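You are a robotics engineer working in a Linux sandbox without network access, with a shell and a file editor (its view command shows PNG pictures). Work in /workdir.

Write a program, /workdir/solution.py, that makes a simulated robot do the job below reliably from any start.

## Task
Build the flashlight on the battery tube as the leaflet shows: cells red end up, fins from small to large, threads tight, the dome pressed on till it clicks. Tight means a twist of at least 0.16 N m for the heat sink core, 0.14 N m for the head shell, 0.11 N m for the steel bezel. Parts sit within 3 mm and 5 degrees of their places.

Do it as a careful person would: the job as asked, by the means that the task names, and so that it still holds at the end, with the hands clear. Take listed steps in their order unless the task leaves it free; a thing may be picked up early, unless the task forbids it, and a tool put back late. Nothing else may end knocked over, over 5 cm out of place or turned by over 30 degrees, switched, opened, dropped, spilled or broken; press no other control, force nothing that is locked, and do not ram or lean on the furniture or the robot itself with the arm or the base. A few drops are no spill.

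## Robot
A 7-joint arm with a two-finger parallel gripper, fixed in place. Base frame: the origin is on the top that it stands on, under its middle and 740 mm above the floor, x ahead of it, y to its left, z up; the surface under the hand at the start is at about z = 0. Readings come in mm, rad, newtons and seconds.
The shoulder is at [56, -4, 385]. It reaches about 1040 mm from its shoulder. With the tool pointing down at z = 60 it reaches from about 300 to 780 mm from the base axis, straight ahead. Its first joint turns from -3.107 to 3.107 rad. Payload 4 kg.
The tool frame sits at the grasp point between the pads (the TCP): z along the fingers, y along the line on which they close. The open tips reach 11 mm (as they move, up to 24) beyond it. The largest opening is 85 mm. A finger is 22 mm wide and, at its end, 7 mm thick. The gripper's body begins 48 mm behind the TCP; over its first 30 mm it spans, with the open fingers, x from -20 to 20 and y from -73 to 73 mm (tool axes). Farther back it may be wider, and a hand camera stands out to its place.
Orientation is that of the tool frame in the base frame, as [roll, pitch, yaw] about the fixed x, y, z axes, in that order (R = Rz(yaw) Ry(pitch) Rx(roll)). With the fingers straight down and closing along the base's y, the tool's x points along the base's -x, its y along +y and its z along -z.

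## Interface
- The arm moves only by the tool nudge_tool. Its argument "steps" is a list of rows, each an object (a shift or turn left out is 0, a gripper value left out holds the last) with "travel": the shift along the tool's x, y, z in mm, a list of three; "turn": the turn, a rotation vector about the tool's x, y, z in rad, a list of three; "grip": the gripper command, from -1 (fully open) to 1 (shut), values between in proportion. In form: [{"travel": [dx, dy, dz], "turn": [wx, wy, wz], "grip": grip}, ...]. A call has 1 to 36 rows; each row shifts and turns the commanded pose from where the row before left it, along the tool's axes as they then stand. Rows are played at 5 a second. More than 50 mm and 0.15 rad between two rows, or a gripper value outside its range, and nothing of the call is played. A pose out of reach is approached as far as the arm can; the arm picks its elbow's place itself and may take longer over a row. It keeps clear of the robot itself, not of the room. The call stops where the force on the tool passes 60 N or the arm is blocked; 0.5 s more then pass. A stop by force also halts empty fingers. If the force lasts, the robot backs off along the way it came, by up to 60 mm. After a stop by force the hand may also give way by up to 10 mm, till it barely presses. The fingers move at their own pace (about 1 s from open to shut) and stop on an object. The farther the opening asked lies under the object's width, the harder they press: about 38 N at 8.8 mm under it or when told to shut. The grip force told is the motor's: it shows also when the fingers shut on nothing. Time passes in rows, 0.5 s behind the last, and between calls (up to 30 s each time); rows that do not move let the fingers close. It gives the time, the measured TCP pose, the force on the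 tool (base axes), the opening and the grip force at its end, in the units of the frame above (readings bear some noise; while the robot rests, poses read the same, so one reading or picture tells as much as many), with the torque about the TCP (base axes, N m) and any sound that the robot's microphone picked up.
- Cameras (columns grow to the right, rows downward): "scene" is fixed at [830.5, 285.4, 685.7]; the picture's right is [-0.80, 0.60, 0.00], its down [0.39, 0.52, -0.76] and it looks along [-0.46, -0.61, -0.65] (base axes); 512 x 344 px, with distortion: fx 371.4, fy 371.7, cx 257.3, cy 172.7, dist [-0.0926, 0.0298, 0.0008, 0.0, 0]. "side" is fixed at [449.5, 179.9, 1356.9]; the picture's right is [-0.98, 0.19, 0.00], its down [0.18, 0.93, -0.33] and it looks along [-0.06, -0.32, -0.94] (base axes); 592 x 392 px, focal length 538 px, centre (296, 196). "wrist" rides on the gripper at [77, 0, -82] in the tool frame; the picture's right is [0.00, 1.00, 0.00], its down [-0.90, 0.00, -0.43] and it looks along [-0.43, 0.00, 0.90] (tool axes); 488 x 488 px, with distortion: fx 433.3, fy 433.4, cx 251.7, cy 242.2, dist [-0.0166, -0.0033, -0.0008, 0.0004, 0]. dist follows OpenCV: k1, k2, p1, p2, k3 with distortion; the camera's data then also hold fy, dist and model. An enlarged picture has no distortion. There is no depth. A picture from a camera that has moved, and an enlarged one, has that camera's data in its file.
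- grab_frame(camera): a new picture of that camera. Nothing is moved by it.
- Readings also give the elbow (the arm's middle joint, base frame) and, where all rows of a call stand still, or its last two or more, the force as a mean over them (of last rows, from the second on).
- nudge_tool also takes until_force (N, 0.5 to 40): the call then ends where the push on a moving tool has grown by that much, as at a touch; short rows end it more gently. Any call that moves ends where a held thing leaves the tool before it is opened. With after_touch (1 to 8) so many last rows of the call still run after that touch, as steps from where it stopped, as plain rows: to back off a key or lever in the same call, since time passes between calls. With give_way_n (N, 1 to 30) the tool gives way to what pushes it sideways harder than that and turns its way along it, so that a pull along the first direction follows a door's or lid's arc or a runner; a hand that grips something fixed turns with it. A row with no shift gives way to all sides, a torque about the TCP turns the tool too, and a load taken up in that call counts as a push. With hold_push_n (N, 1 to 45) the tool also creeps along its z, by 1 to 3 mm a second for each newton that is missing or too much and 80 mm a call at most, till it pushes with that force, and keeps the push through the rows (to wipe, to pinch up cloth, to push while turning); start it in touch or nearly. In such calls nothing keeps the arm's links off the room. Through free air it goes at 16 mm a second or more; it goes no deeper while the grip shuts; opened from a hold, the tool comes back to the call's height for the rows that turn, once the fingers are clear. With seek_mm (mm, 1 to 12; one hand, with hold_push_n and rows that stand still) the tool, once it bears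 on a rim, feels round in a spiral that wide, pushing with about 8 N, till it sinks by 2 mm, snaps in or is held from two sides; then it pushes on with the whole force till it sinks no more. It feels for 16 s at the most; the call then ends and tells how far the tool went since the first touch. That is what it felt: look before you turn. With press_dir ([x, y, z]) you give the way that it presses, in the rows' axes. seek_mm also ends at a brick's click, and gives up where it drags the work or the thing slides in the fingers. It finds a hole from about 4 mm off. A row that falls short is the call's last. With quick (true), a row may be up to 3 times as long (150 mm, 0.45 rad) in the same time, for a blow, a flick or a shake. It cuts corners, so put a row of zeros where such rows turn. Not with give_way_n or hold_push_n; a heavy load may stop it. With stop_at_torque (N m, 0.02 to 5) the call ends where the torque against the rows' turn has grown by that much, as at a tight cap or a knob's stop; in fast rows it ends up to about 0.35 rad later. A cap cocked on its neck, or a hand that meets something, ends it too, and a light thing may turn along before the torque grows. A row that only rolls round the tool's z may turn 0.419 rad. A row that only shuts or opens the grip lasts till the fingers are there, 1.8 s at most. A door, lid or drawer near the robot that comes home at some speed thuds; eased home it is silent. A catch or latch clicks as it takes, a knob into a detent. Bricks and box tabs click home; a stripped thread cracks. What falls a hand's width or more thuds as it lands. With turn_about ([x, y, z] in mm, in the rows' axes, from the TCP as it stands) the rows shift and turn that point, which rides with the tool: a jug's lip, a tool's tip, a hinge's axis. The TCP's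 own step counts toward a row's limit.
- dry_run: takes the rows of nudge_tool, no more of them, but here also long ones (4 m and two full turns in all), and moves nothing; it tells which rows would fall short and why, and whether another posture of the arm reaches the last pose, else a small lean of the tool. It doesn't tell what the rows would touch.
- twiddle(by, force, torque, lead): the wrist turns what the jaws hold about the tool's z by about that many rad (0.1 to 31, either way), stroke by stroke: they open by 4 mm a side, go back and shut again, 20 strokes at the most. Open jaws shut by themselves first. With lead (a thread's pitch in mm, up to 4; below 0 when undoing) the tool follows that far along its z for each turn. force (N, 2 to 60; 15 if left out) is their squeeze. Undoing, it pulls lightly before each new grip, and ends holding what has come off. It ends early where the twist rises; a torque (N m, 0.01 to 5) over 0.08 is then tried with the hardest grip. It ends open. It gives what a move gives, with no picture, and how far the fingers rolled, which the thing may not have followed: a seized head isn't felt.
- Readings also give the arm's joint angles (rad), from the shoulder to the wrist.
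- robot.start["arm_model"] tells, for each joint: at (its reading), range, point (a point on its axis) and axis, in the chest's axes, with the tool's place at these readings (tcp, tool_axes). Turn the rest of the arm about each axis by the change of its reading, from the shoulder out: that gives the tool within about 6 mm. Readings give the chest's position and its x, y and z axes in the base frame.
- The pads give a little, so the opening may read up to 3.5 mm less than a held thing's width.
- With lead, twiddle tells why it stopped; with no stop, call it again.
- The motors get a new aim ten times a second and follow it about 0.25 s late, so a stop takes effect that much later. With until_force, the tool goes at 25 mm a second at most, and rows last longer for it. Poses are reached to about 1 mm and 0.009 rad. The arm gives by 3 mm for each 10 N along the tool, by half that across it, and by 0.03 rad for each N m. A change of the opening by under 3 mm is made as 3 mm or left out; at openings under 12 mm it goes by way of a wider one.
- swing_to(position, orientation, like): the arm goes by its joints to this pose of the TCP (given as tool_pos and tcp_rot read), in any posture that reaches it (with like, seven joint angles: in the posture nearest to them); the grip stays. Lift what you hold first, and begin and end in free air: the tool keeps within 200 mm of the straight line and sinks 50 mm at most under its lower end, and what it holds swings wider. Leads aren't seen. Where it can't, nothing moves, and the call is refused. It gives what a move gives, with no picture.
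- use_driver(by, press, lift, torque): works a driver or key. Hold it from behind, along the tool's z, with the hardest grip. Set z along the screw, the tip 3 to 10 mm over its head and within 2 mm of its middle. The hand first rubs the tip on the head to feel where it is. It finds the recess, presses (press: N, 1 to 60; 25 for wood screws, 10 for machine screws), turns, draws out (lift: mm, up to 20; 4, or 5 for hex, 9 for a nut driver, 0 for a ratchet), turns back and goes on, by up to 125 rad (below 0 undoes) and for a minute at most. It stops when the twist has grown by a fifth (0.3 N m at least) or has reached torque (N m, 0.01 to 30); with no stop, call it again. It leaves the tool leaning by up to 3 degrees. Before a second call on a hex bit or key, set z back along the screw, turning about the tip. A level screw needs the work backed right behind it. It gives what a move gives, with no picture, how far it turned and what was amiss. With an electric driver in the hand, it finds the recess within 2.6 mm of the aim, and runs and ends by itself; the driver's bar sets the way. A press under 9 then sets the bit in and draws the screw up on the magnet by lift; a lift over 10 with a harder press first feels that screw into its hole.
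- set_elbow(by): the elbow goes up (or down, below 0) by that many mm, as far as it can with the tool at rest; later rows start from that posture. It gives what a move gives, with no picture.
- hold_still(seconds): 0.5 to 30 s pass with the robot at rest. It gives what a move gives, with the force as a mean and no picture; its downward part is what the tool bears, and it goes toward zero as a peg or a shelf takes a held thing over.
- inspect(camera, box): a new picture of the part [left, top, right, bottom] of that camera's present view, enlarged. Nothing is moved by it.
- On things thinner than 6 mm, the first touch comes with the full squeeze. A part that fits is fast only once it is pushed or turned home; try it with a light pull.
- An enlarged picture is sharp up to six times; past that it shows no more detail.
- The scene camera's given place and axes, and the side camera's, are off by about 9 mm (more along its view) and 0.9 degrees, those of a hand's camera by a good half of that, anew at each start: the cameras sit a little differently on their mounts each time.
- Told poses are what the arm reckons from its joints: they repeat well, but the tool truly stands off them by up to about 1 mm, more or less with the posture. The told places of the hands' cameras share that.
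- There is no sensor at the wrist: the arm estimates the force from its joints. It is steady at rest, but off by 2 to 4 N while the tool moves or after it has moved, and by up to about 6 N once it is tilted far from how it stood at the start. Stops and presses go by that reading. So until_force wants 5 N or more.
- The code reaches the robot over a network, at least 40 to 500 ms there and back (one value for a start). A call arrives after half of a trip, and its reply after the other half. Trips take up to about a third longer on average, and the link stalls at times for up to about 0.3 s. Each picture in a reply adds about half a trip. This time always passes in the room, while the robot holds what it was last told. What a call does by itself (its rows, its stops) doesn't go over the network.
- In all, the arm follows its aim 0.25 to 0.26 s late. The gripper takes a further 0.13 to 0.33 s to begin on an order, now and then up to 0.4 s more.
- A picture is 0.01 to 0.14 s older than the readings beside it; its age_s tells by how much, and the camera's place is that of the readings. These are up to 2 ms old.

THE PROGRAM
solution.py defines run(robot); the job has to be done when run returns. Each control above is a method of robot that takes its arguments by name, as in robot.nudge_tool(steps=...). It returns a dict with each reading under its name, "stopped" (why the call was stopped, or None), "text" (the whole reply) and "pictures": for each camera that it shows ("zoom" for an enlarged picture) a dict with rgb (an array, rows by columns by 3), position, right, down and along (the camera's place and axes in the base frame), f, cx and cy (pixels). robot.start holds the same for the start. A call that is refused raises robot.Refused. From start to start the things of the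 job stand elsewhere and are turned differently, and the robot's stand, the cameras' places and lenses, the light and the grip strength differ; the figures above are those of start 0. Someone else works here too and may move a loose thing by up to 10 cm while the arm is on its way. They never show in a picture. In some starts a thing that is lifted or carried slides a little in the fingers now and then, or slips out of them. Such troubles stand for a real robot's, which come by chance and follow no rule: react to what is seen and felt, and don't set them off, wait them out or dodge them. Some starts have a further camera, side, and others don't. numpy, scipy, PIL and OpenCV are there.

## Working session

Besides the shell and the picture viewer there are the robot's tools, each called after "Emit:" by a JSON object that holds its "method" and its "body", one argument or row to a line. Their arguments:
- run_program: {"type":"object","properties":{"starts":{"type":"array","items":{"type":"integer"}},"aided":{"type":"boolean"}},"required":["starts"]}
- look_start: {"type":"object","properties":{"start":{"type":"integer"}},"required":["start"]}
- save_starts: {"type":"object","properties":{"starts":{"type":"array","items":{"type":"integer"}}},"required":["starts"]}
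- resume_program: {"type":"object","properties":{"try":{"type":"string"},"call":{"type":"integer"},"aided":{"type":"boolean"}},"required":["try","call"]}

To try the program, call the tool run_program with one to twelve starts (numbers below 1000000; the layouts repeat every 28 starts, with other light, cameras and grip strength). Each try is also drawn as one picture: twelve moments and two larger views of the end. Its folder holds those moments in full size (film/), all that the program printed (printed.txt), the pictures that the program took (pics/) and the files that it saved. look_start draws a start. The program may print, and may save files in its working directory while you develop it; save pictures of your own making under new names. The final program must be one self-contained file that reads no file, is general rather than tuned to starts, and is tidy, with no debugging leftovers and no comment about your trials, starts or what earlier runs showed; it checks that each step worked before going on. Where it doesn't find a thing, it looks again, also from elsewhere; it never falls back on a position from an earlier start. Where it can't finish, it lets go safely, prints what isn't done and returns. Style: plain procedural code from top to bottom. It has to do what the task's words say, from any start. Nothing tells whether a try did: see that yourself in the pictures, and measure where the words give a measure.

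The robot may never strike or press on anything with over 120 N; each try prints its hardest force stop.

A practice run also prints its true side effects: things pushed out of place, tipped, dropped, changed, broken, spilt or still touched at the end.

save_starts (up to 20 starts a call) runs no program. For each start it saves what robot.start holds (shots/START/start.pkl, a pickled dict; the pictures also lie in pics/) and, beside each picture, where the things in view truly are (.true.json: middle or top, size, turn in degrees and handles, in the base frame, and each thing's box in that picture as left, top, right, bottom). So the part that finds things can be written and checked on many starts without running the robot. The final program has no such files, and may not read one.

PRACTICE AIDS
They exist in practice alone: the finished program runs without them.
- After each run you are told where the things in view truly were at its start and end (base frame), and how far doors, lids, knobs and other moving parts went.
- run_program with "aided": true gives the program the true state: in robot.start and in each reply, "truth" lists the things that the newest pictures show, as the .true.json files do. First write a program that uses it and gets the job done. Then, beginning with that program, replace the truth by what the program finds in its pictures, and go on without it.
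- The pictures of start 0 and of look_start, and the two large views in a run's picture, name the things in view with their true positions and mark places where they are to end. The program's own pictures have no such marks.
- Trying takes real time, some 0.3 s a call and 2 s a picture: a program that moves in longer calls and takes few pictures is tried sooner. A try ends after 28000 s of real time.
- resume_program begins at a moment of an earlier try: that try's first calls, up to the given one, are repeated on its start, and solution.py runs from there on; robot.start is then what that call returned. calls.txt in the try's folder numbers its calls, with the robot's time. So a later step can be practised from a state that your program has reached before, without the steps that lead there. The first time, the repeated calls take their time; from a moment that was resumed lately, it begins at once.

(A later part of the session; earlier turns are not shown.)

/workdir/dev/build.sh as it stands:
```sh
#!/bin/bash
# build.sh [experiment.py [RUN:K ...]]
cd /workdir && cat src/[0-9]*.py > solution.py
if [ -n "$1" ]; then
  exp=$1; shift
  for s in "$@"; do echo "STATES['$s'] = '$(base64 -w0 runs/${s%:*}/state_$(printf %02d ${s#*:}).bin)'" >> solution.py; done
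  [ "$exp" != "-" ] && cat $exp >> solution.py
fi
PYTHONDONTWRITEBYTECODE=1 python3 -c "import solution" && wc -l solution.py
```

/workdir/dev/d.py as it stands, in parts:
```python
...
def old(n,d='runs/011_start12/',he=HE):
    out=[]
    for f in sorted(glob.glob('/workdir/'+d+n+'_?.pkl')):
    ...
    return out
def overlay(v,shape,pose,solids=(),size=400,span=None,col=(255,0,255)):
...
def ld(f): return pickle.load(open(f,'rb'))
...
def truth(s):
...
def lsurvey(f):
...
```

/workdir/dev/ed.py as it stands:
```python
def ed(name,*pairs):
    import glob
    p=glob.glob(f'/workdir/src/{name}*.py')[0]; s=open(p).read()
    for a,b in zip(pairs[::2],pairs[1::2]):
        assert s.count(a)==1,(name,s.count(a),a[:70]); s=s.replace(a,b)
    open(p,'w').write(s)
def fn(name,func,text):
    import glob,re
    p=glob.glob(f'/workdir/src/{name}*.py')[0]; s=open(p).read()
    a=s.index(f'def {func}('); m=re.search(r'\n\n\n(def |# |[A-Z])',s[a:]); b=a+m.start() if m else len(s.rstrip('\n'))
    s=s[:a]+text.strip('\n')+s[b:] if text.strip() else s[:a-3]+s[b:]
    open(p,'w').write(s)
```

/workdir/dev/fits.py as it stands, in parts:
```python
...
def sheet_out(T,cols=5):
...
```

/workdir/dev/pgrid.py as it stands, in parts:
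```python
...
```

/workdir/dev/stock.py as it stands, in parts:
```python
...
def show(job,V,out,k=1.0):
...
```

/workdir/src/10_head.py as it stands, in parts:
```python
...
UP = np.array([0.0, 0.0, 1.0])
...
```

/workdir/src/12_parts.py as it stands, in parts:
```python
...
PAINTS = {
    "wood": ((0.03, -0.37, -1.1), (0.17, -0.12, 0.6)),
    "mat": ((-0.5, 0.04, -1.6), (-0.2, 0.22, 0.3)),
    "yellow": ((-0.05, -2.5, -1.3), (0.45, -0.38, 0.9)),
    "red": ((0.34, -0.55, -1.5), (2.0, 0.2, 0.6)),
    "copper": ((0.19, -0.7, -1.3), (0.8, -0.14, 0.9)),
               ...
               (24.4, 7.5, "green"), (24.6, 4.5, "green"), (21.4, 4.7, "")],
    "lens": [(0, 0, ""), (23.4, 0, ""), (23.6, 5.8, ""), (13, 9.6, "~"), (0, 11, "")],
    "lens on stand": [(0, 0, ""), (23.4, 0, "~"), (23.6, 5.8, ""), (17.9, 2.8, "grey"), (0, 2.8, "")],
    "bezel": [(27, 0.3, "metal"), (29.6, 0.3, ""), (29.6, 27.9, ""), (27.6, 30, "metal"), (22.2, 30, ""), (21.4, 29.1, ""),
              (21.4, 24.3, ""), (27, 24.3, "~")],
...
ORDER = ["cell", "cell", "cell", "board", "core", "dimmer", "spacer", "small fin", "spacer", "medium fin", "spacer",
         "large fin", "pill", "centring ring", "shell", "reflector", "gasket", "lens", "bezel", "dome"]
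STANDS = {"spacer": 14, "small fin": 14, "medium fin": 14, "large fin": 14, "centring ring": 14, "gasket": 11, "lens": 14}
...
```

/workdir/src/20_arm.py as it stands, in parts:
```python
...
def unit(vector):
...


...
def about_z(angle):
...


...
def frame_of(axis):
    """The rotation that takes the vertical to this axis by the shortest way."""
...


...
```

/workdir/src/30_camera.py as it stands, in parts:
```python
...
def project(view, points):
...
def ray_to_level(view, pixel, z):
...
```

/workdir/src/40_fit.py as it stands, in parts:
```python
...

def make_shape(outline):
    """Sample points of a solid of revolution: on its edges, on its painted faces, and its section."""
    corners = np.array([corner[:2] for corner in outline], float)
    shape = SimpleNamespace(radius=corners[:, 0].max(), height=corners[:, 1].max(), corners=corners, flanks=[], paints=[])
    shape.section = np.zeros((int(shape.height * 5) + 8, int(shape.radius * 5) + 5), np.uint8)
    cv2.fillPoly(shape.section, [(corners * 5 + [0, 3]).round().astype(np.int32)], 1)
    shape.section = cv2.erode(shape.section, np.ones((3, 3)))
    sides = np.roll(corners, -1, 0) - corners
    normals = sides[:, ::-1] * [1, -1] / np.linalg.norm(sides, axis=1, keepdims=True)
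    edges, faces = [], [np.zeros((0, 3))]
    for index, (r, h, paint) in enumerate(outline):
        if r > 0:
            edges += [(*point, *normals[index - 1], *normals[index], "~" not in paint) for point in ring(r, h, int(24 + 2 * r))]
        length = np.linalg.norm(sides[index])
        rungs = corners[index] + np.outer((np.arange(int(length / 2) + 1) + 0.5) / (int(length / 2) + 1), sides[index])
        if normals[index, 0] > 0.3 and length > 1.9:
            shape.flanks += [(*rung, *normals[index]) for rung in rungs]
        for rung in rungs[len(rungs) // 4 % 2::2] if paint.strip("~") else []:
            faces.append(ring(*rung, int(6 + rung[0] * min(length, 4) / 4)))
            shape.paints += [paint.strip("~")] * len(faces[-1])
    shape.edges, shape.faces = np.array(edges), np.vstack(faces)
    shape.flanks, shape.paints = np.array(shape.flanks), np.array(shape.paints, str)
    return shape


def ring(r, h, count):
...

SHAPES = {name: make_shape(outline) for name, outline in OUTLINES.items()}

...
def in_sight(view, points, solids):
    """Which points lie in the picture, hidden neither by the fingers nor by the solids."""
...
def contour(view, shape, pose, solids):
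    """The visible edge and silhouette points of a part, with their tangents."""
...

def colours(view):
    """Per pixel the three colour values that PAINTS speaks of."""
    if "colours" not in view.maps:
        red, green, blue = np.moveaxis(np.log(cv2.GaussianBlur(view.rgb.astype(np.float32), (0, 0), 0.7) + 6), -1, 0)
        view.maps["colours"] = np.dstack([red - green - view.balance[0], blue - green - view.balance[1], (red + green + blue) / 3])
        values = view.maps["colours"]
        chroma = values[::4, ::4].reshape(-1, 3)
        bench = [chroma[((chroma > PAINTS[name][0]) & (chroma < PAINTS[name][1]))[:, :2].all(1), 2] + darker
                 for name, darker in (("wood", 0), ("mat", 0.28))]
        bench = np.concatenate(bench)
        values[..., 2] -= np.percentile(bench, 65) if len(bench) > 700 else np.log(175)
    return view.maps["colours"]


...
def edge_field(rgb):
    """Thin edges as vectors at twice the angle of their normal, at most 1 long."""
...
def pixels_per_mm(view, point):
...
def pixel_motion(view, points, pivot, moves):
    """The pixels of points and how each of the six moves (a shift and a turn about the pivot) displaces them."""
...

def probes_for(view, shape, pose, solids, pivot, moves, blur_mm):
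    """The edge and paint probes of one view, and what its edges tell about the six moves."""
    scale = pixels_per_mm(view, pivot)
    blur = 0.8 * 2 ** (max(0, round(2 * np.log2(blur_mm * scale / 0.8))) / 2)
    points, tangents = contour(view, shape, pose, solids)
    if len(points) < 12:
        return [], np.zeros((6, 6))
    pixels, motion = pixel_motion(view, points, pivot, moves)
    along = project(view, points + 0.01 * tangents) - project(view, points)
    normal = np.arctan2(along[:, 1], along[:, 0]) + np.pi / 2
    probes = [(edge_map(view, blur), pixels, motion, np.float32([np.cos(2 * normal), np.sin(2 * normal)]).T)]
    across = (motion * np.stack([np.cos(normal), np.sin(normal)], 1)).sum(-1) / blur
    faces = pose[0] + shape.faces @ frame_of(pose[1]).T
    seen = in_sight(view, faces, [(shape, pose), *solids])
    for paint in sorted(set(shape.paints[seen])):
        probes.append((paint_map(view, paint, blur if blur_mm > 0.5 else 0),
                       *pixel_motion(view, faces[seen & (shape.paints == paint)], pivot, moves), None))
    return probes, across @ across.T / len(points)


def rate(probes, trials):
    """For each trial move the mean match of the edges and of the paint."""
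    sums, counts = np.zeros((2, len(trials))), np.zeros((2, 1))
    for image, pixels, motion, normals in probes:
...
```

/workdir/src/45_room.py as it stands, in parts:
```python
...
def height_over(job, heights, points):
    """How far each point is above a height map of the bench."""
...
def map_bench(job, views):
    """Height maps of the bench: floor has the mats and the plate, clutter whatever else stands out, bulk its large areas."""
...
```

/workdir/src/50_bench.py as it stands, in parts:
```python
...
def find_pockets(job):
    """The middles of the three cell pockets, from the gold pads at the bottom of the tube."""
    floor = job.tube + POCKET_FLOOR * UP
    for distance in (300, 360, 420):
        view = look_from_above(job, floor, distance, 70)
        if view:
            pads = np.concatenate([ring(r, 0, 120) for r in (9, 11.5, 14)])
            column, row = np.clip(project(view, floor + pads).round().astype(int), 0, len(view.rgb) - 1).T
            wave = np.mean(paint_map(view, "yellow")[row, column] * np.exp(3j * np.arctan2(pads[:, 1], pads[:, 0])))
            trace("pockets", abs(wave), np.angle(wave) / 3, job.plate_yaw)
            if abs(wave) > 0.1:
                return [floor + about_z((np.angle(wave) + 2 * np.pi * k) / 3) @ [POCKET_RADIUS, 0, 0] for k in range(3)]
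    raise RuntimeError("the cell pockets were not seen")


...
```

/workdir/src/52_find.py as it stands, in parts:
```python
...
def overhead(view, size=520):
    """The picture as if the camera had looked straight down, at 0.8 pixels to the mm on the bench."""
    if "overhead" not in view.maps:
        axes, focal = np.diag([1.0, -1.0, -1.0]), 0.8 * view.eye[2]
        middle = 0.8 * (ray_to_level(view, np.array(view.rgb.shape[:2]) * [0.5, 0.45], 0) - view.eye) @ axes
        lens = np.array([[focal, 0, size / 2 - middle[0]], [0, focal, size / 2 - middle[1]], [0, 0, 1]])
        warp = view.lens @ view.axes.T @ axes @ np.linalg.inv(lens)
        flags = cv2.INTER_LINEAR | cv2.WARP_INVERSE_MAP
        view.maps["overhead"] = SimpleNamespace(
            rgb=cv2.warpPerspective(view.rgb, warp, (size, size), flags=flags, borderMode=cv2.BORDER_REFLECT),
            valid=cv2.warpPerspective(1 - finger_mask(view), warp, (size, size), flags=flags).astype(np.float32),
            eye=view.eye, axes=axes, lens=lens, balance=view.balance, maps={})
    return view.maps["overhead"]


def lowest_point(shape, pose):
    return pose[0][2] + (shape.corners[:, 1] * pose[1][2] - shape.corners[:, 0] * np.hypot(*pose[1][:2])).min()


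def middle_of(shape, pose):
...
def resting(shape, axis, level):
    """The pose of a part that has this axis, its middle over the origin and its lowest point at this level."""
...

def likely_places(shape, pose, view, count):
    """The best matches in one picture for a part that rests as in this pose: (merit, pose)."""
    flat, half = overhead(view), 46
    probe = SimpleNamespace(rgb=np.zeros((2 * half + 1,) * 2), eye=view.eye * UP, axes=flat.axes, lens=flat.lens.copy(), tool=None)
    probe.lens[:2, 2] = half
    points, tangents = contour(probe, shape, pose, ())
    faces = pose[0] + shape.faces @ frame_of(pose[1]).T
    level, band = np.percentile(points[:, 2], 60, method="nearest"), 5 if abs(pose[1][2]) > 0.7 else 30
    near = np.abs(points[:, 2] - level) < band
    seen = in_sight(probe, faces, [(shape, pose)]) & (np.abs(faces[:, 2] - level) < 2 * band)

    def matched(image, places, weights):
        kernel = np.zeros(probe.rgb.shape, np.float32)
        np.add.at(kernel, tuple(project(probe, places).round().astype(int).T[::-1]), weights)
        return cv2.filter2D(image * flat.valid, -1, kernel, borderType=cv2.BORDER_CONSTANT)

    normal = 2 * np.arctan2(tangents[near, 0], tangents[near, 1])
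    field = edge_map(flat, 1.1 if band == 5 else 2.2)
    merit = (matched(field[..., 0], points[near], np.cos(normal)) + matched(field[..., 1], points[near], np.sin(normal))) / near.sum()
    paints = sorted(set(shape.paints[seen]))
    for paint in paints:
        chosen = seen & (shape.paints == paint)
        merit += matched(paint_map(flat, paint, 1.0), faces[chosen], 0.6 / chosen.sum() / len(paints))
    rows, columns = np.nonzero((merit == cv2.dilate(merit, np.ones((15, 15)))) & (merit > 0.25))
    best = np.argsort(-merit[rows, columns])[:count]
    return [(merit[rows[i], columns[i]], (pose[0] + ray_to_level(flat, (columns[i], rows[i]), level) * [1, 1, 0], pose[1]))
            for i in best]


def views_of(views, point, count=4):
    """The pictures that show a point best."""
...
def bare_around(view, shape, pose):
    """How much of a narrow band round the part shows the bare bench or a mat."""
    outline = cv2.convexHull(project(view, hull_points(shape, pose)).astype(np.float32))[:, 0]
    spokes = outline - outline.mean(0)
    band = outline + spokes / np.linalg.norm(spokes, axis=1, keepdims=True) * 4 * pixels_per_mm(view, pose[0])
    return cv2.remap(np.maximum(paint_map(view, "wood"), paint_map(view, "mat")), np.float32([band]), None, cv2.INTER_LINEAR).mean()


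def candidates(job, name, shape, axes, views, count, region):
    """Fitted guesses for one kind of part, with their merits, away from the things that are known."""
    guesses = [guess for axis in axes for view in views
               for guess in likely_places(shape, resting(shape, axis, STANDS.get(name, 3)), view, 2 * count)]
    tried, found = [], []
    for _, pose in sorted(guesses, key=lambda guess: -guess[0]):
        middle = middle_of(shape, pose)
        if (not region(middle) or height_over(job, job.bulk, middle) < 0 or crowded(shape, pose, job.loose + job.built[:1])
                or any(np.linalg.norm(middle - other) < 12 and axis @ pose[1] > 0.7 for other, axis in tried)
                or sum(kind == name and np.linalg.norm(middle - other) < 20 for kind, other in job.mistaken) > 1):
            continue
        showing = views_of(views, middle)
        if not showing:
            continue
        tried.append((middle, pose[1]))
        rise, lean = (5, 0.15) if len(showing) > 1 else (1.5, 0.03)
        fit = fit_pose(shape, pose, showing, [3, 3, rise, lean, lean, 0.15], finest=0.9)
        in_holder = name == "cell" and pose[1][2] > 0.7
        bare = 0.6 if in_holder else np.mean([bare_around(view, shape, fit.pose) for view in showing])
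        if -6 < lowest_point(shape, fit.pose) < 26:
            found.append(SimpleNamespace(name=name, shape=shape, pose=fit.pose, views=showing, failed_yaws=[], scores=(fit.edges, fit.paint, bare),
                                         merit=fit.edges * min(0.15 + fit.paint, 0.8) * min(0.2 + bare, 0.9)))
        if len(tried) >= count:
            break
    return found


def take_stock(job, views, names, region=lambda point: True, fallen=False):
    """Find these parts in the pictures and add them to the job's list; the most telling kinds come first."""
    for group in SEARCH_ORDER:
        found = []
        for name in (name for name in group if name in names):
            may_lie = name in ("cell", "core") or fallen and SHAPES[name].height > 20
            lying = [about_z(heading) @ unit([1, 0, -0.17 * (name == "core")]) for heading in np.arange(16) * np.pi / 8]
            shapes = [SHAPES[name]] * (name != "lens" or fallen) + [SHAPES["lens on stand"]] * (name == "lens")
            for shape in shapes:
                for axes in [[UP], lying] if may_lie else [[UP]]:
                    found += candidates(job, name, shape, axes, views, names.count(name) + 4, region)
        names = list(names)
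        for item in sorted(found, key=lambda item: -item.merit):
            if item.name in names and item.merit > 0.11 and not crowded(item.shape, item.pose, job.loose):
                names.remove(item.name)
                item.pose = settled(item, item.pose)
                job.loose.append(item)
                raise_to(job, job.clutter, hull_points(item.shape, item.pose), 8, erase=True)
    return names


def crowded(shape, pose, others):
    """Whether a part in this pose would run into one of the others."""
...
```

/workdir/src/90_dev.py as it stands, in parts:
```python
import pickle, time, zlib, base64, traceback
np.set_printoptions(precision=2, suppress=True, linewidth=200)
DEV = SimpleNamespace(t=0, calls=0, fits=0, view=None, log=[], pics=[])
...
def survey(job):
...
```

View /workdir/dev/a.png

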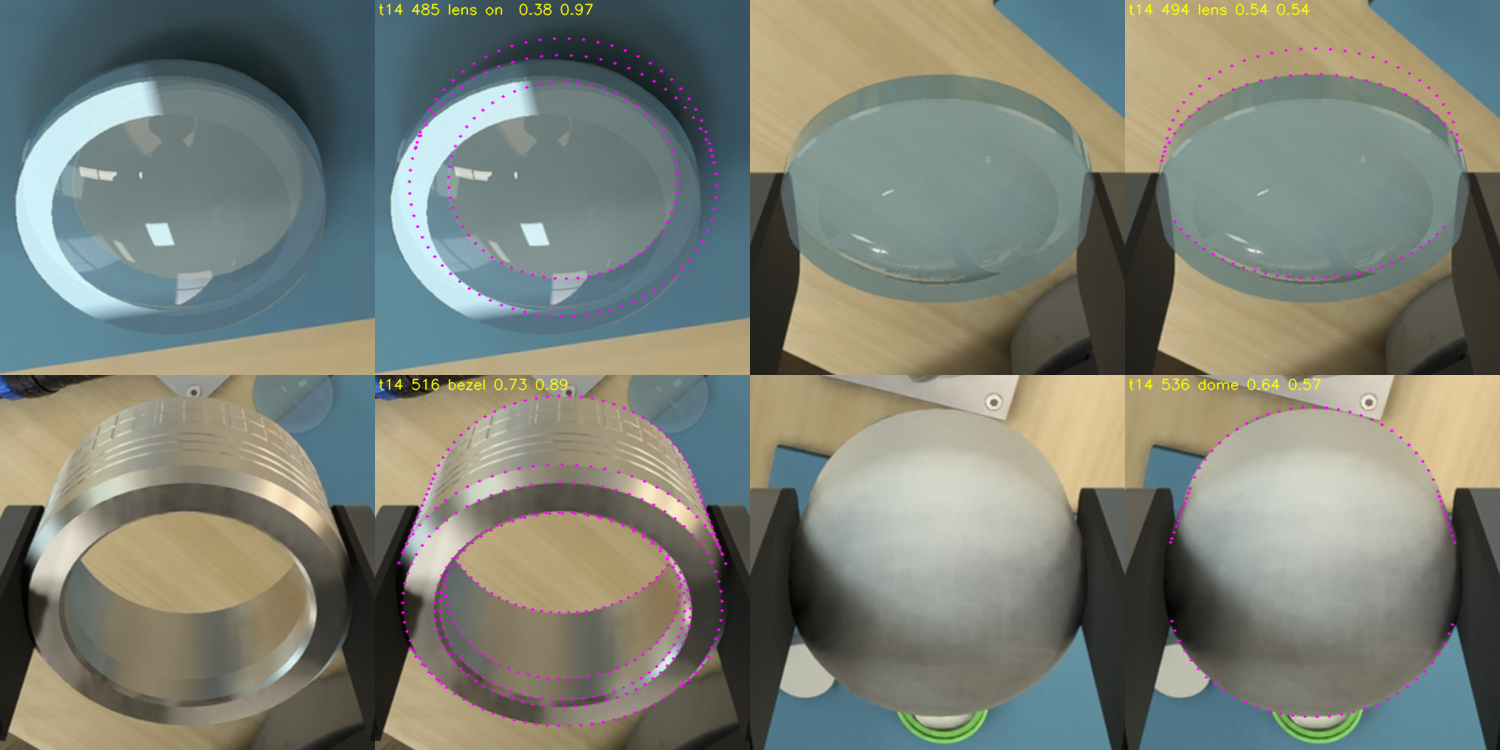

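```bash
cd /workdir && cat dev/refine.py; ls runs/011_start12 | grep -i -E 'lens|dome|gasket|bezel'; dev/py - <<'E'
from d import *
for k,t in truth(12).items():
    if k[0] in('lens','gasket','reflector'): print(k,{a:b for a,b in t.items() if a!='box'})
print(ld('dev/centres.pkl'))
E
```

```text
from d import *
def vscore(V,outline,pose,i,dr,dh,solids=()):
    """edge score of vertex i over a grid of offsets"""
    sh=make_shape(outline); r,h=outline[i][:2]; F=frame_of(pose[1]); tot=np.zeros((len(dh),len(dr))); n=0
    for v in V:
        p,t=contour(v,sh,pose,solids); l=(p-pose[0])@F
        m=(abs(np.hypot(l[:,0],l[:,1])-r)<1e-3)&(abs(l[:,2]-h)<1e-3)
        if m.sum()<3: continue
        p,t,l=p[m],t[m],l[m]; o=(l*[1,1,0]/r)@F.T
        P=p+dr[None,:,None,None]*o+dh[:,None,None,None]*pose[1]
        al=project(v,p+0.01*t)-project(v,p); a=np.arctan2(al[:,1],al[:,0])+np.pi/2
        u=project(v,P).reshape(-1,len(p),2).astype(np.float32); val=cv2.remap(edge_map(v,0.8*2**.5),u,None,cv2.INTER_LINEAR)
        s=np.tanh(1.5*np.maximum(2*(val[...,0]*np.cos(2*a)+val[...,1]*np.sin(2*a))-np.hypot(val[...,0],val[...,1]),0))
        tot+=s.sum(1).reshape(tot.shape); n+=len(p)
    return tot/max(n,1),n
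def refine(name,sets,rounds=3,R=0.9):
    """sets: list of (views,pose); pose height and tilt are trusted"""
    out=[list(c) for c in OUTLINES[name]]; d=np.arange(-R,R+.01,0.1)
    for it in range(rounds):
        sh=make_shape(out)
        for V,pose in sets:
            for v in V:
                g=fit_pose(sh,pose,[v],[.6,.6,.01,.001,.001,.001],frame=v.axes,finest=0.15); v.eye=v.eye-(g.pose[0]-pose[0])
        new=[list(c) for c in out]; info=[]
        for i,c in enumerate(out):
            if c[0]==0: info.append(''); continue
            res=[vscore(V,out,pose,i,d,d) for V,pose in sets]; n=sum(k for _,k in res)
            if n<15: info.append('-'); continue
            s=sum(a*k for a,k in res)/n; t=s-0.03*(d[:,None]**2+d[None]**2); y,x=np.unravel_index(t.argmax(),t.shape)
            if s[y,x]>0.35: new[i][0]=round(c[0]+d[x],1); new[i][1]=round(c[1]+d[y],1)
            info.append(f'{s[y,x]:.2f}/{n}')
        for i in range(len(new)):
            if new[i][:2]==new[i-1][:2]: new[i][0]+=0.05
        out=new; d=d*0.5
    print(name,' '.join(f'({o[0]},{o[1]}->{c[0]},{c[1]} {k})' for o,c,k in zip(OUTLINES[name],out,info) if k not in('','-')))
    return out
if __name__=='__main__':
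    C=ld('dev/centres.pkl')
    L=dict(tube=('tube',0),refl=('reflector',0),pill=('pill',0),finL=('large fin',14),finM=('medium fin',14),finS=('small fin',14),spacer=('spacer',14),board=('board',0),dimmer=('dimmer',0),cell=('cell',0),bezel=('bezel',6),lens=('lens',14),gasket=('gasket',11),cring=('centring ring',14),shell=('shell',6),dome=('dome',6))
    for n,(name,z) in L.items():
        V=old(n)[n=='cell':]; f=fit_pose(SHAPES[name],(np.append(C[n],z),UP),V,[1,1,.001,.0001,.0001,.0001])
        refine(name,[(V,f.pose)])
    V=old('core'); best=None
    for a in np.arange(0,6.28,0.26):
        ax=about_z(a)@unit([1,0,-0.17]); f=fit_pose(SHAPES['core'],(np.array([526,138,24])-ax*30,ax),V,[8,8,4,.2,.2,.2])
        if best is None or f.edges+f.paint>best.edges+best.paint: best=f
    print(best,tilt(best.pose[1])); o=refine('core',[(V,best.pose)],R=1.5)
    grid('dev/a.png',[overlay(v,make_shape(o),best.pose,size=500) for v in V],4,500)
bezel_0.pkl
bezel_1.pkl
bezel_2.pkl
bezel_3.pkl
dome_0.pkl
dome_1.pkl
dome_2.pkl
gasket_0.pkl
gasket_1.pkl
gasket_2.pkl
lens_0.pkl
lens_1.pkl
lens_2.pkl
lens_3.pkl
('reflector', (612.0, 67.0, 16.0)) {'name': 'reflector', 'centre': [612.0, 67.0, 16.0], 'size': [48.0, 48.0, 32.0], 'yaw': 179.0, 'tilt': 0, 'foot_top_z': [0.0, 32.0]}
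('gasket', (765.0, 333.0, 15.0)) {'name': 'glow gasket', 'centre': [765.0, 333.0, 15.0], 'size': [52.0, 52.0, 8.0], 'yaw': 0.0, 'tilt': 0, 'foot_top_z': [11.0, 19.0]}
('lens', (765.0, 251.0, 19.0)) {'name': 'domed lens', 'centre': [765.0, 251.0, 19.0], 'size': [47.0, 47.0, 11.0], 'yaw': 0.0, 'tilt': 0, 'foot_top_z': [14.0, 25.0]}
{'tube': array([549.87, 272.32]), 'refl': array([612.3,  66.1]), 'pill': array([421.45, 167.51]), 'finL': array([335.02, 250.87]), 'finS': array([335.02, 332.54]), 'finM': array([334.74, 414.6 ]), 'spacer': array([250.81, 332.48]), 'board': array([155.01, 346.01]), 'dimmer': array([136.34, 434.7 ]), 'cell': array([588.05, 347.52]), 'bezel': array([669.  , 257.63]), 'lens': array([764.99, 250.75]), 'gasket': array([764.72, 332.53]), 'cring': array([680.85, 332.59]), 'shell': array([736.65, 438.38]), 'dome': array([842.8 , 343.43])}
```

```bash
cd /workdir && dev/py - <<'E'
from d import *
V=old('lens'); c=np.array([765,250.8,14.]); T=[]
for v in V:
    im=overlay(v,SHAPES['lens'],(c,UP),size=500,span=66,col=None); im=np.clip((im.astype(float)-im.mean())*1.8+128,0,255).astype(np.uint8); raw=im.copy()
    cc=project(v,c+UP*SHAPES['lens'].height/2); k=500/(66*pixels_per_mm(v,c))
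    for r,h,col in((23.5,0,(255,0,0)),(23.5,6,(255,0,255)),(18,6,(0,255,0)),(18,0,(255,255,0)),(18,-8,(0,255,255))):
        for u in (project(v,c+ring(r,h,50))-cc)*k+250: cv2.circle(im,(int(u[0]*16),int(u[1]*16)),16,col,-1,cv2.LINE_AA,4)
    T.append(np.vstack([raw,im]))
cv2.imwrite('dev/a.png',np.hstack(T[:3])[...,::-1])
E
```

```text
(no output)
```

View /workdir/dev/a.png

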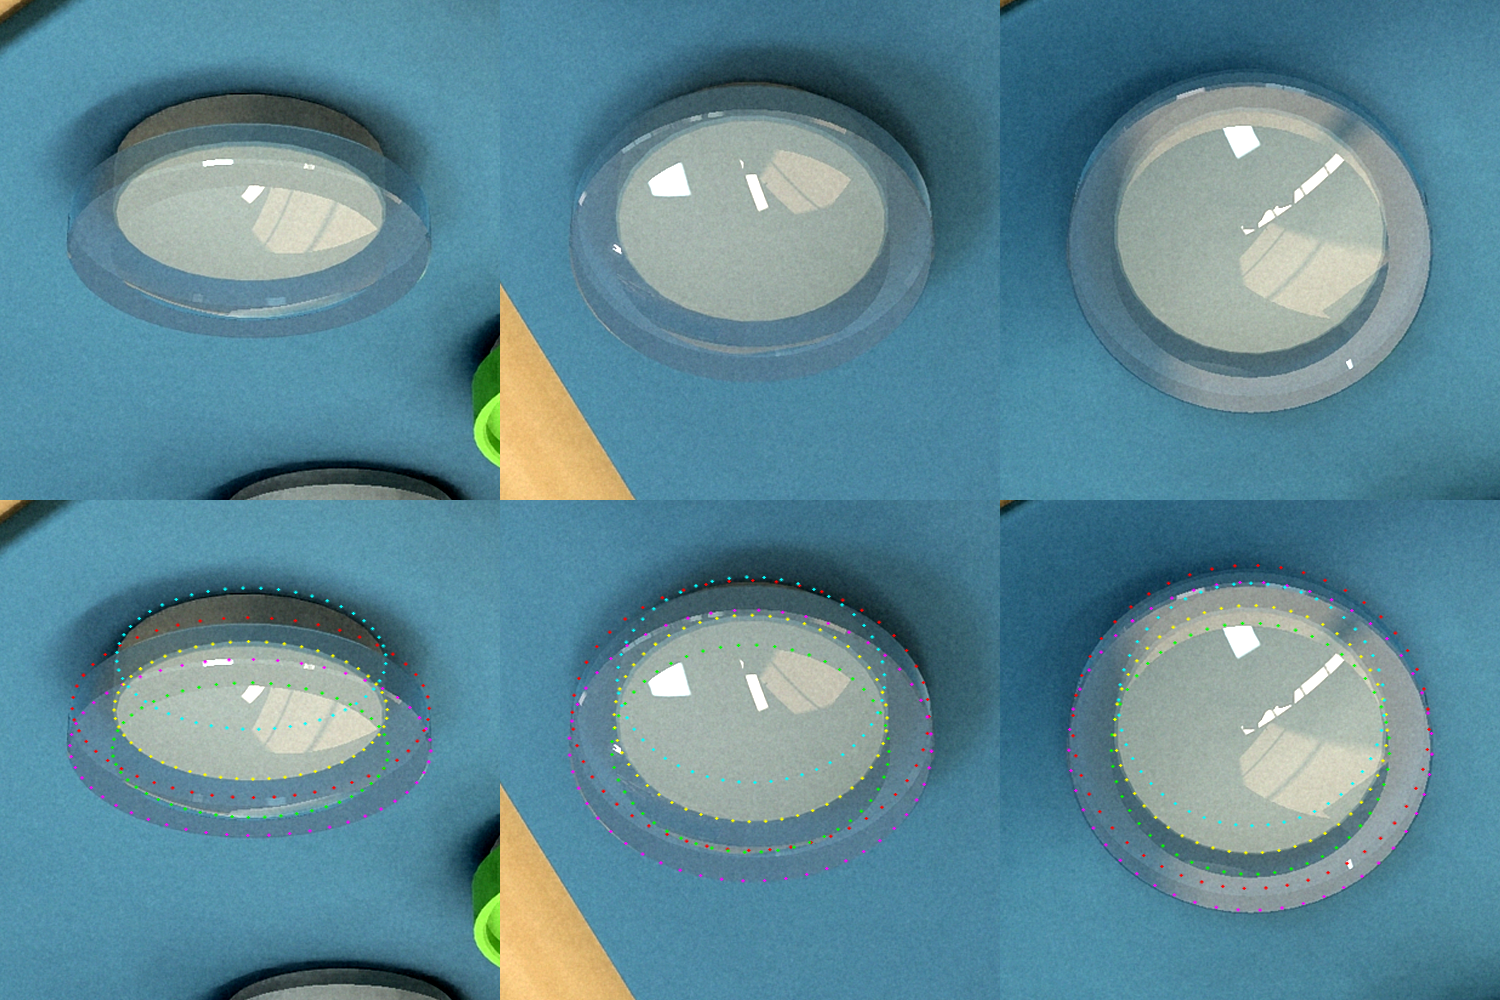

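```bash
cd /workdir && dev/py - <<'E'
from ed import *
ed('12','''    "lens": [(0, 0, ""), (23.4, 0, ""), (23.6, 5.8, ""), (13, 9.6, "~"), (0, 11, "")],
    "lens on stand": [(0, 0, ""), (23.4, 0, "~"), (23.6, 5.8, ""), (17.9, 2.8, "grey"), (0, 2.8, "")],
''','''    "lens": [(0, 0, ""), (23.3, 0.5, ""), (23.6, 6, ""), (0, 11, "")],
    "lens on stand": [(0, -7.5, ""), (17.8, -7.5, ""), (17.8, -0.1, "grey"), (0, -0.1, ""), (0, 0, ""), (23.3, 0.5, ""), (23.6, 6, ""),
                      (0, 11, "")],
''')
ed('40','def make_shape(outline):','def make_shape(outline, clear):',
'''    cv2.fillPoly(shape.section, [(corners * 5 + [0, 3]).round().astype(np.int32)], 1)
''','''    cv2.fillPoly(shape.section, [(corners * 5 + [0, 3]).round().astype(np.int32)], int(not clear))
''','make_shape(outline) for name','make_shape(outline, "lens" in name) for name')
fn('40','colours','''
def colours(view):
    """The three colour values that PAINTS speaks of, as three images."""
    if "colours" not in view.maps:
        red, green, blue = np.moveaxis(np.log(cv2.GaussianBlur(view.rgb.astype(np.float32), (0, 0), 0.7) + 6), -1, 0)
        values = np.float32([red - green - view.balance[0], blue - green - view.balance[1], (red + green + blue) / 3])
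        samples = values[:, ::4, ::4].reshape(3, -1).T
        bench = np.concatenate([samples[((samples > PAINTS[name][0]) & (samples < PAINTS[name][1]))[:, :2].all(1), 2] + darker
                                for name, darker in (("wood", 0), ("mat", 0.28))])
        values[2] -= np.percentile(bench, 65) if len(bench) > 700 else np.log(175)
        view.maps["colours"] = values
    return view.maps["colours"]
''')
fn('40','paint_map','''
def paint_map(view, paint, window=np.s_[:, :]):
    """How well each pixel in the window matches a paint, from 0 to 1."""
    inside = [np.minimum(values[window] - low, high - values[window]) / softness
              for values, low, high, softness in zip(colours(view), *PAINTS[paint], (0.08, 0.08, 0.25))]
    return np.clip(np.min(inside, 0) + 0.5, 0, 1)
''')
fn('40','edge_map','''
def edge_map(view, blur, window=np.s_[:, :]):
    if "edges" not in view.maps:
        view.maps["edges"] = edge_field(view.rgb)
    return cv2.GaussianBlur(view.maps["edges"][window], (0, 0), blur) * np.float32(2.4 * blur)
''')
fn('40','probes_for','''
def probes_for(view, shape, pose, solids, pivot, moves, blur_mm):
    """The edge and paint probes of one view, and what its edges tell about the six moves."""
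    blur = max(blur_mm * pixels_per_mm(view, pivot), 0.8)
    points, tangents = contour(view, shape, pose, solids)
    if len(points) < 12:
        return [], np.zeros((6, 6))
    pixels, motion = pixel_motion(view, points, pivot, moves)
    corner = np.maximum(pixels.min(0) - 9 * blur - 5, 0).round()
    (left, top), (right, bottom) = corner.astype(int), (pixels.max(0) + 9 * blur + 5).astype(int)
    window = np.s_[top:bottom, left:right]
    along = project(view, points + 0.01 * tangents) - project(view, points)
    normal = np.arctan2(along[:, 1], along[:, 0]) + np.pi / 2
    probes = [(edge_map(view, blur, window), pixels - corner, motion, np.float32([np.cos(2 * normal), np.sin(2 * normal)]).T)]
    across = (motion * np.stack([np.cos(normal), np.sin(normal)], 1)).sum(-1) / blur
    faces = pose[0] + shape.faces @ frame_of(pose[1]).T
    seen = in_sight(view, faces, [(shape, pose), *solids])
    for paint in sorted(set(shape.paints[seen])):
        pixels, motion = pixel_motion(view, faces[seen & (shape.paints == paint)], pivot, moves)
        image = cv2.GaussianBlur(paint_map(view, paint, window), (0, 0), blur if blur_mm > 0.5 else 0.3)
        probes.append((image, pixels - corner, motion, None))
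    return probes, across @ across.T / len(points)
''')
ed('52','flags=flags).astype(np.float32),','flags=flags),',
'(shape.corners[:, 1] * pose[1][2]','(np.maximum(shape.corners[:, 1], 0) * pose[1][2]')
fn('52','likely_places','''
def likely_places(shape, poses, view, count):
    """The best matches in one picture for a part that rests as in one of these poses: (merit, pose)."""
    flat, half = overhead(view), 46
    step, band = (1, 5) if abs(poses[0][1][2]) > 0.7 else (2, 30)
    field = edge_map(flat, 1.1 * step)
    layers = {paint: cv2.GaussianBlur(paint_map(flat, paint), (0, 0), step) for paint in set(shape.paints)}
    layers = {name: (image * flat.valid)[::step, ::step] for name, image in dict(layers, x=field[..., 0], y=field[..., 1]).items()}
    probe = SimpleNamespace(rgb=np.zeros((2 * half + 1,) * 2), eye=view.eye * UP, axes=flat.axes, lens=flat.lens.copy(), tool=None)
    probe.lens[:2, 2] = half

    def matched(layer, places, weights):
        kernel = np.zeros((2 * half // step + 1,) * 2, np.float32)
        np.add.at(kernel, tuple((project(probe, places) / step).round().astype(int).T[::-1]), weights)
        return cv2.filter2D(layers[layer], -1, kernel, borderType=cv2.BORDER_CONSTANT)

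    for pose in poses:
        points, tangents = contour(probe, shape, pose, ())
        faces = pose[0] + shape.faces @ frame_of(pose[1]).T
        level = np.percentile(points[:, 2], 60, method="nearest")
        near = np.abs(points[:, 2] - level) < band
        seen = in_sight(probe, faces, [(shape, pose)]) & (np.abs(faces[:, 2] - level) < 2 * band)
        normal = 2 * np.arctan2(tangents[near, 0], tangents[near, 1])
        merit = (matched("x", points[near], np.cos(normal)) + matched("y", points[near], np.sin(normal))) / near.sum()
        paints = sorted(set(shape.paints[seen]))
        for paint in paints:
            chosen = seen & (shape.paints == paint)
            merit += matched(paint, faces[chosen], 0.6 / chosen.sum() / len(paints))
        rows, columns = np.nonzero((merit == cv2.dilate(merit, np.ones((15 // step,) * 2))) & (merit > 0.25))
        for i in np.argsort(-merit[rows, columns])[:count]:
            spot = ray_to_level(flat, (columns[i] * step, rows[i] * step), level)
            yield merit[rows[i], columns[i]], (pose[0] + spot * [1, 1, 0], pose[1])
''')
ed('52','''    return cv2.remap(np.maximum(paint_map(view, "wood"), paint_map(view, "mat")), np.float32([band]), None, cv2.INTER_LINEAR).mean()
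''','''    window = tuple(np.clip(band, 0, len(view.rgb) - 1).round().astype(int).T[::-1])
    return np.maximum(paint_map(view, "wood", window), paint_map(view, "mat", window)).mean()
''','''    guesses = [guess for axis in axes for view in views
               for guess in likely_places(shape, resting(shape, axis, STANDS.get(name, 3)), view, 2 * count)]
''','''    poses = [resting(shape, axis, STANDS.get(name, 3)) for axis in axes]
    guesses = [guess for view in views for guess in likely_places(shape, poses, view, 2 * count)]
''','''8, erase=True)
    return names
''','''8, erase=True)
    for view in views:
        view.maps.clear()
    return names
''')
ed('50','paint_map(view, "yellow")[row, column]','paint_map(view, "yellow", (row, column))')
ed('90','np.set_printoptions','cv2.setNumThreads(1)\nnp.set_printoptions')
E
dev/build.sh; ls runs/*/survey*.pkl | tr '\n' ' '
cat > dev/stock2.py <<'E'
"""stock2.py RUNS...: take stock on the first saved survey of each run and compare with the truth"""
from d import *
import resource
from stock import show
def first_survey(run):
    fs=sorted(glob.glob(f'/workdir/runs/{run}/survey_*.pkl'),key=lambda f:int(f.split('_')[-1][:-4]))
    if fs:
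        job,V=ld(fs[0])
    else: job,V,_=lsurvey(f'/workdir/runs/{run}/survey.pkl')
    job.loose=[]; job.mistaken=[]; job.held=None; job.built=[SimpleNamespace(shape=SHAPES['tube'],pose=(job.tube,UP))]
    return job,V
if __name__=='__main__':
  for run in sys.argv[1:]:
    s=int(run.split('start')[1]); job,V=first_survey(run); t0=time.process_time()
    map_bench(job,V); left=take_stock(job,V,ORDER); T=truth(s); bad=[]
    for (n,c) in T:
        e=min([np.linalg.norm(middle_of(i.shape,i.pose)-c) for i in job.loose if i.name==n]+[999])
        if e>(6 if n=='core' else 3): bad.append((n,round(e)))
    print(run,'left',left,'off',bad,f'{time.process_time()-t0:.0f}s',resource.getrusage(0).ru_maxrss//1000,'MB',[(i.name[:6],round(float(i.merit),2)) for i in job.loose if i.merit<0.22],flush=True)
    show(job,V,f'/tmp/s{s}.png')
E
export OMP_NUM_THREADS=1 OPENBLAS_NUM_THREADS=1
dev/py dev/stock2.py 018_start3 018_start14 018_start4 018_start20 015_start0 > /tmp/o1 2>&1 & dev/py dev/stock2.py 013_start10 014_start17 014_start19 014_start23 014_start8; wait; cat /tmp/o1
```

```text
1425 solution.py
runs/010_start0/survey.pkl runs/010_start12/survey.pkl runs/012_start4/survey.pkl runs/013_start10/survey.pkl runs/014_start14/survey.pkl runs/014_start17/survey.pkl runs/014_start19/survey.pkl runs/014_start20/survey.pkl runs/014_start23/survey.pkl runs/014_start8/survey.pkl runs/015_start0/survey_53.pkl runs/015_start14/survey_54.pkl runs/015_start3/survey_55.pkl runs/016_start14/survey_54.pkl runs/017_start14/survey_54.pkl runs/017_start3/survey_55.pkl runs/018_start14/survey_392.pkl runs/018_start14/survey_429.pkl runs/018_start14/survey_466.pkl runs/018_start14/survey_54.pkl runs/018_start20/survey_53.pkl runs/018_start3/survey_55.pkl runs/018_start4/survey_54.pkl runs/025_start0/survey_53.pkl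 Traceback (most recent call last):
  File "/workdir/dev/stock2.py", line 15, in <module>
    map_bench(job,V); left=take_stock(job,V,ORDER); T=truth(s); bad=[]
                           ~~~~~~~~~~^^^^^^^^^^^^^
  File "/workdir/solution.py", line 968, in take_stock
    found += candidates(job, name, shape, axes, views, names.count(name) + 4, region)
             ~~~~~~~~~~^^^^^^^^^^^^^^^^^^^^^^^^^^^^^^^^^^^^^^^^^^^^^^^^^^^^^^^^^^^^^^
  File "/workdir/solution.py", line 947, in candidates
    fit = fit_pose(shape, pose, showing, [3, 3, rise, lean, lean, 0.15], finest=0.9)
  File "/workdir/solution.py", line 1387, in fit_pose
    fit = _fit(shape, pose, views, spread, frame, solids, finest)
  File "/workdir/solution.py", line 587, in fit_pose
    edges, paint = rate(probes, trials)
                   ~~~~^^^^^^^^^^^^^^^^
  File "/workdir/solution.py", line 556, in rate
    values = cv2.remap(image, spots, None, cv2.INTER_LINEAR)
cv2.error: OpenCV(4.12.0) /io/opencv/modules/imgproc/src/imgwarp.cpp:1821: error: (-215:Assertion failed) ((map1.type() == CV_32FC2 || map1.type() == CV_16SC2) && map2.empty()) || (map1.type() == CV_32FC1 && map2.type() == CV_32FC1) in function 'remap'
Traceback (most recent call last):
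  File "/workdir/dev/stock2.py", line 15, in <module>
    map_bench(job,V); left=take_stock(job,V,ORDER); T=truth(s); bad=[]
                           ~~~~~~~~~~^^^^^^^^^^^^^
  File "/workdir/solution.py", line 968, in take_stock
    found += candidates(job, name, shape, axes, views, names.count(name) + 4, region)
             ~~~~~~~~~~^^^^^^^^^^^^^^^^^^^^^^^^^^^^^^^^^^^^^^^^^^^^^^^^^^^^^^^^^^^^^^
  File "/workdir/solution.py", line 947, in candidates
    fit = fit_pose(shape, pose, showing, [3, 3, rise, lean, lean, 0.15], finest=0.9)
  File "/workdir/solution.py", line 1387, in fit_pose
    fit = _fit(shape, pose, views, spread, frame, solids, finest)
  File "/workdir/solution.py", line 587, in fit_pose
    edges, paint = rate(probes, trials)
                   ~~~~^^^^^^^^^^^^^^^^
  File "/workdir/solution.py", line 556, in rate
    values = cv2.remap(image, spots, None, cv2.INTER_LINEAR)
cv2.error: OpenCV(4.12.0) /io/opencv/modules/imgproc/src/imgwarp.cpp:1821: error: (-215:Assertion failed) ((map1.type() == CV_32FC2 || map1.type() == CV_16SC2) && map2.empty()) || (map1.type() == CV_32FC1 && map2.type() == CV_32FC1) in function 'remap'
```

```bash
cd /workdir && dev/py - <<'E'
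from ed import *
ed('40','''    corner = np.maximum(pixels.min(0) - 9 * blur - 5, 0).round()
''','''    corner = np.float32(np.maximum(pixels.min(0) - 9 * blur - 5, 0).round())
''')
E
dev/build.sh; sed -i 's/^cd \/workdir; /cd \/workdir; OMP_NUM_THREADS=1 OPENBLAS_NUM_THREADS=1 /' dev/py
dev/py dev/stock2.py 018_start3 018_start14 018_start4 018_start20 015_start0 > /tmp/o1 2>&1 & dev/py dev/stock2.py 013_start10 014_start17 014_start19 014_start23 014_start8; wait; cat /tmp/o1
```

```text
1425 solution.py
013_start10 left [] off [('lens', 185)] 21s 248 MB [('cell', 0.2)]
014_start17 left [] off [('cell', 3), ('pill', 4)] 22s 257 MB [('cell', 0.2)]
014_start19 left [] off [('board', 3), ('dimmer', 4), ('spacer', 3), ('pill', 4), ('gasket', 4)] 21s 257 MB [('cell', 0.17)]
014_start23 left [] off [] 21s 257 MB []
014_start8 left [] off [('gasket', 5), ('lens', 3)] 21s 257 MB [('shell', 0.21), ('cell', 0.14)]
018_start3 left ['core'] off [('small fin', 3), ('large fin', 4), ('core', 999)] 22s 251 MB [('cell', 0.18)]
018_start14 left [] off [] 22s 255 MB []
018_start4 left [] off [] 21s 258 MB [('cell', 0.15)]
018_start20 left [] off [] 22s 258 MB []
015_start0 left [] off [('cell', 6), ('spacer', 3)] 22s 258 MB []
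```

```bash
cd /workdir && dev/py - <<'E'
from stock2 import *
T=[]
for run,name in(('018_start3','core'),('013_start10','lens')):
    job,V=first_survey(run); map_bench(job,V); s=int(run.split('start')[1])
    (n,c),t=[x for x in truth(s).items() if x[0][0]==name][0]; print(t)
    c=np.array(c)
    sh=SHAPES['core' if name=='core' else 'lens on stand']
    axes=[about_z(h)@unit([1,0,-0.17]) for h in np.arange(16)*np.pi/8] if name=='core' else [UP]
    F=candidates(job,name,sh,axes,V,8,lambda p:True)
    for f in F: print(name,round(np.linalg.norm(middle_of(sh,f.pose)-c)),f.pose[1],np.round(f.scores,2),round(f.merit,2))
    G=[g for v in V for g in likely_places(sh,[resting(sh,a,STANDS.get(name,3)) for a in axes],v,10)]; G.sort(key=lambda g:-g[0])
    print([(round(float(g[0]),2),round(np.linalg.norm(middle_of(sh,g[1])-c))) for g in G[:25]])
    g=min(G,key=lambda g:np.linalg.norm(middle_of(sh,g[1])-c)//12-g[0]); print(g, height_over(job,job.bulk,c))
    for v in views_of(V,c)[:4]: T.append(overlay(v,sh,g[1],size=300,span=130))
from fits import sheet_out; sheet_out(T,4)
E
```

```text
{'name': 'heat sink core', 'centre': [568.0, -222.0, 29.0], 'size': [54.0, 54.0, 71.0], 'yaw': -103.0, 'tilt': 100, 'foot_top_z': [-4.0, 62.0], 'box': [191, 190, 221, 219]}
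core 289 [-0.96 -0.02 -0.29] [0.16 0.19 0.83] 0.05
core 140 [ 0.38 -0.91 -0.17] [0.13 0.59 0.08] 0.03
core 142 [ 0.09  0.97 -0.23] [0.18 0.23 0.47] 0.05
core 220 [ 0.98 -0.01 -0.21] [0.16 0.22 0.57] 0.05
core 316 [ 0.08  0.98 -0.18] [0.32 0.16 0.85] 0.09
core 2 [-0.21 -0.96 -0.2 ] [0.45 0.73 0.91] 0.32
[(0.95, 445), (0.9, 362), (0.88, 203), (0.88, 582), (0.87, 227), (0.86, 210), (0.85, 227), (0.84, 189), (0.84, 555), (0.84, 434), (0.83, 454), (0.83, 595), (0.83, 261), (0.83, 278), (0.82, 267), (0.82, 221), (0.82, 603), (0.82, 637), (0.82, 237), (0.82, 474), (0.82, 501), (0.82, 239), (0.82, 224), (0.81, 219), (0.81, 505)]
(np.float64(0.6852345129596853), (array([ 574.83, -187.57,   31.7 ]), array([-0.  , -0.99, -0.17]))) 29.0
{'name': 'domed lens', 'centre': [815.0, 201.0, 19.0], 'size': [47.0, 47.0, 11.0], 'yaw': 0.0, 'tilt': 0, 'foot_top_z': [14.0, 25.0], 'box': [316, 241, 334, 259]}
lens 185 [0.07 0.03 1.  ] [0.46 0.91 0.95] 0.33
lens 190 [-0.24 -0.36  0.9 ] [0.51 0.73 0.88] 0.37
lens 454 [0.11 0.1  0.99] [0.67 0.75 0.95] 0.48
lens 562 [0.01 0.12 0.99] [0.55 0.97 1.  ] 0.4
lens 1 [ 0.03 -0.    1.  ] [0.67 0.99 1.  ] 0.49
lens 520 [-0.01 -0.04  1.  ] [0.53 0.97 1.  ] 0.38
lens 81 [ 0.28 -0.06  0.96] [0.52 0.9  0.43] 0.26
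lens 534 [0.19 0.   0.98] [0.49 0.95 1.  ] 0.35
[(1.51, 186), (1.46, 185), (1.43, 191), (1.38, 453), (1.37, 454), (1.37, 454), (1.36, 186), (1.36, 201), (1.34, 559), (1.34, 195), (1.33, 2), (1.33, 455), (1.31, 518), (1.27, 520), (1.27, 84), (1.26, 83), (1.26, 7), (1.26, 519), (1.24, 190), (1.21, 534), (1.2, 1), (1.19, 76), (1.19, 82), (1.17, 533), (1.13, 534)]
(np.float64(1.334949124866808), (array([813.77, 199.35,  14.  ]), array([0., 0., 1.]))) 19.0
```

View /workdir/dev/a.png

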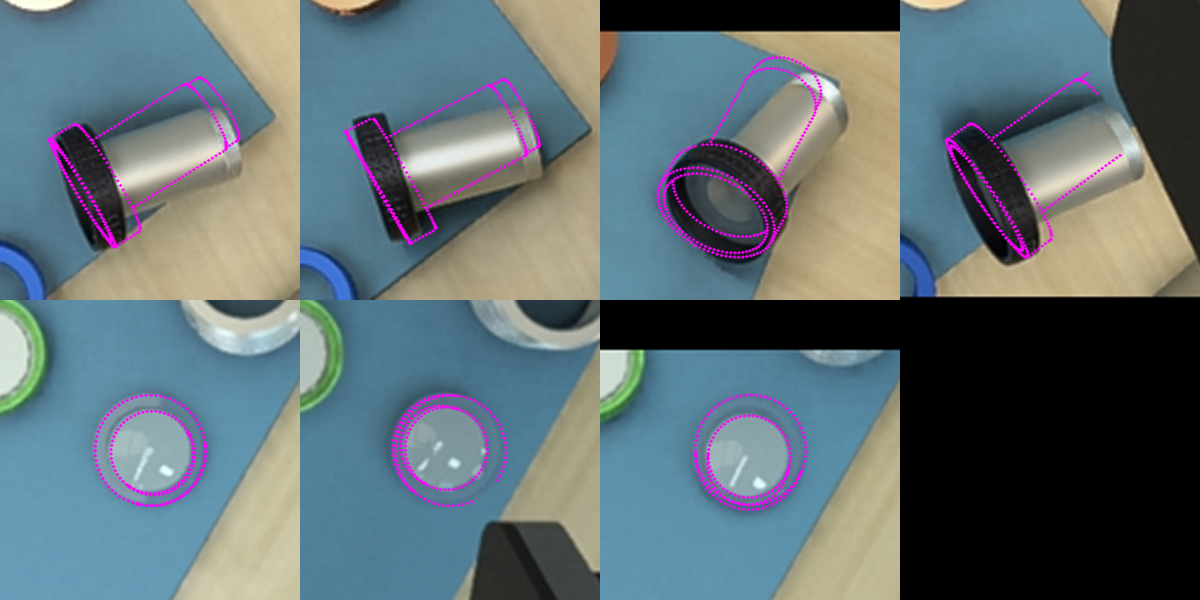

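```bash
cd /workdir && cp /tmp/s10.png dev/a.png
```

```text
(no output)
```

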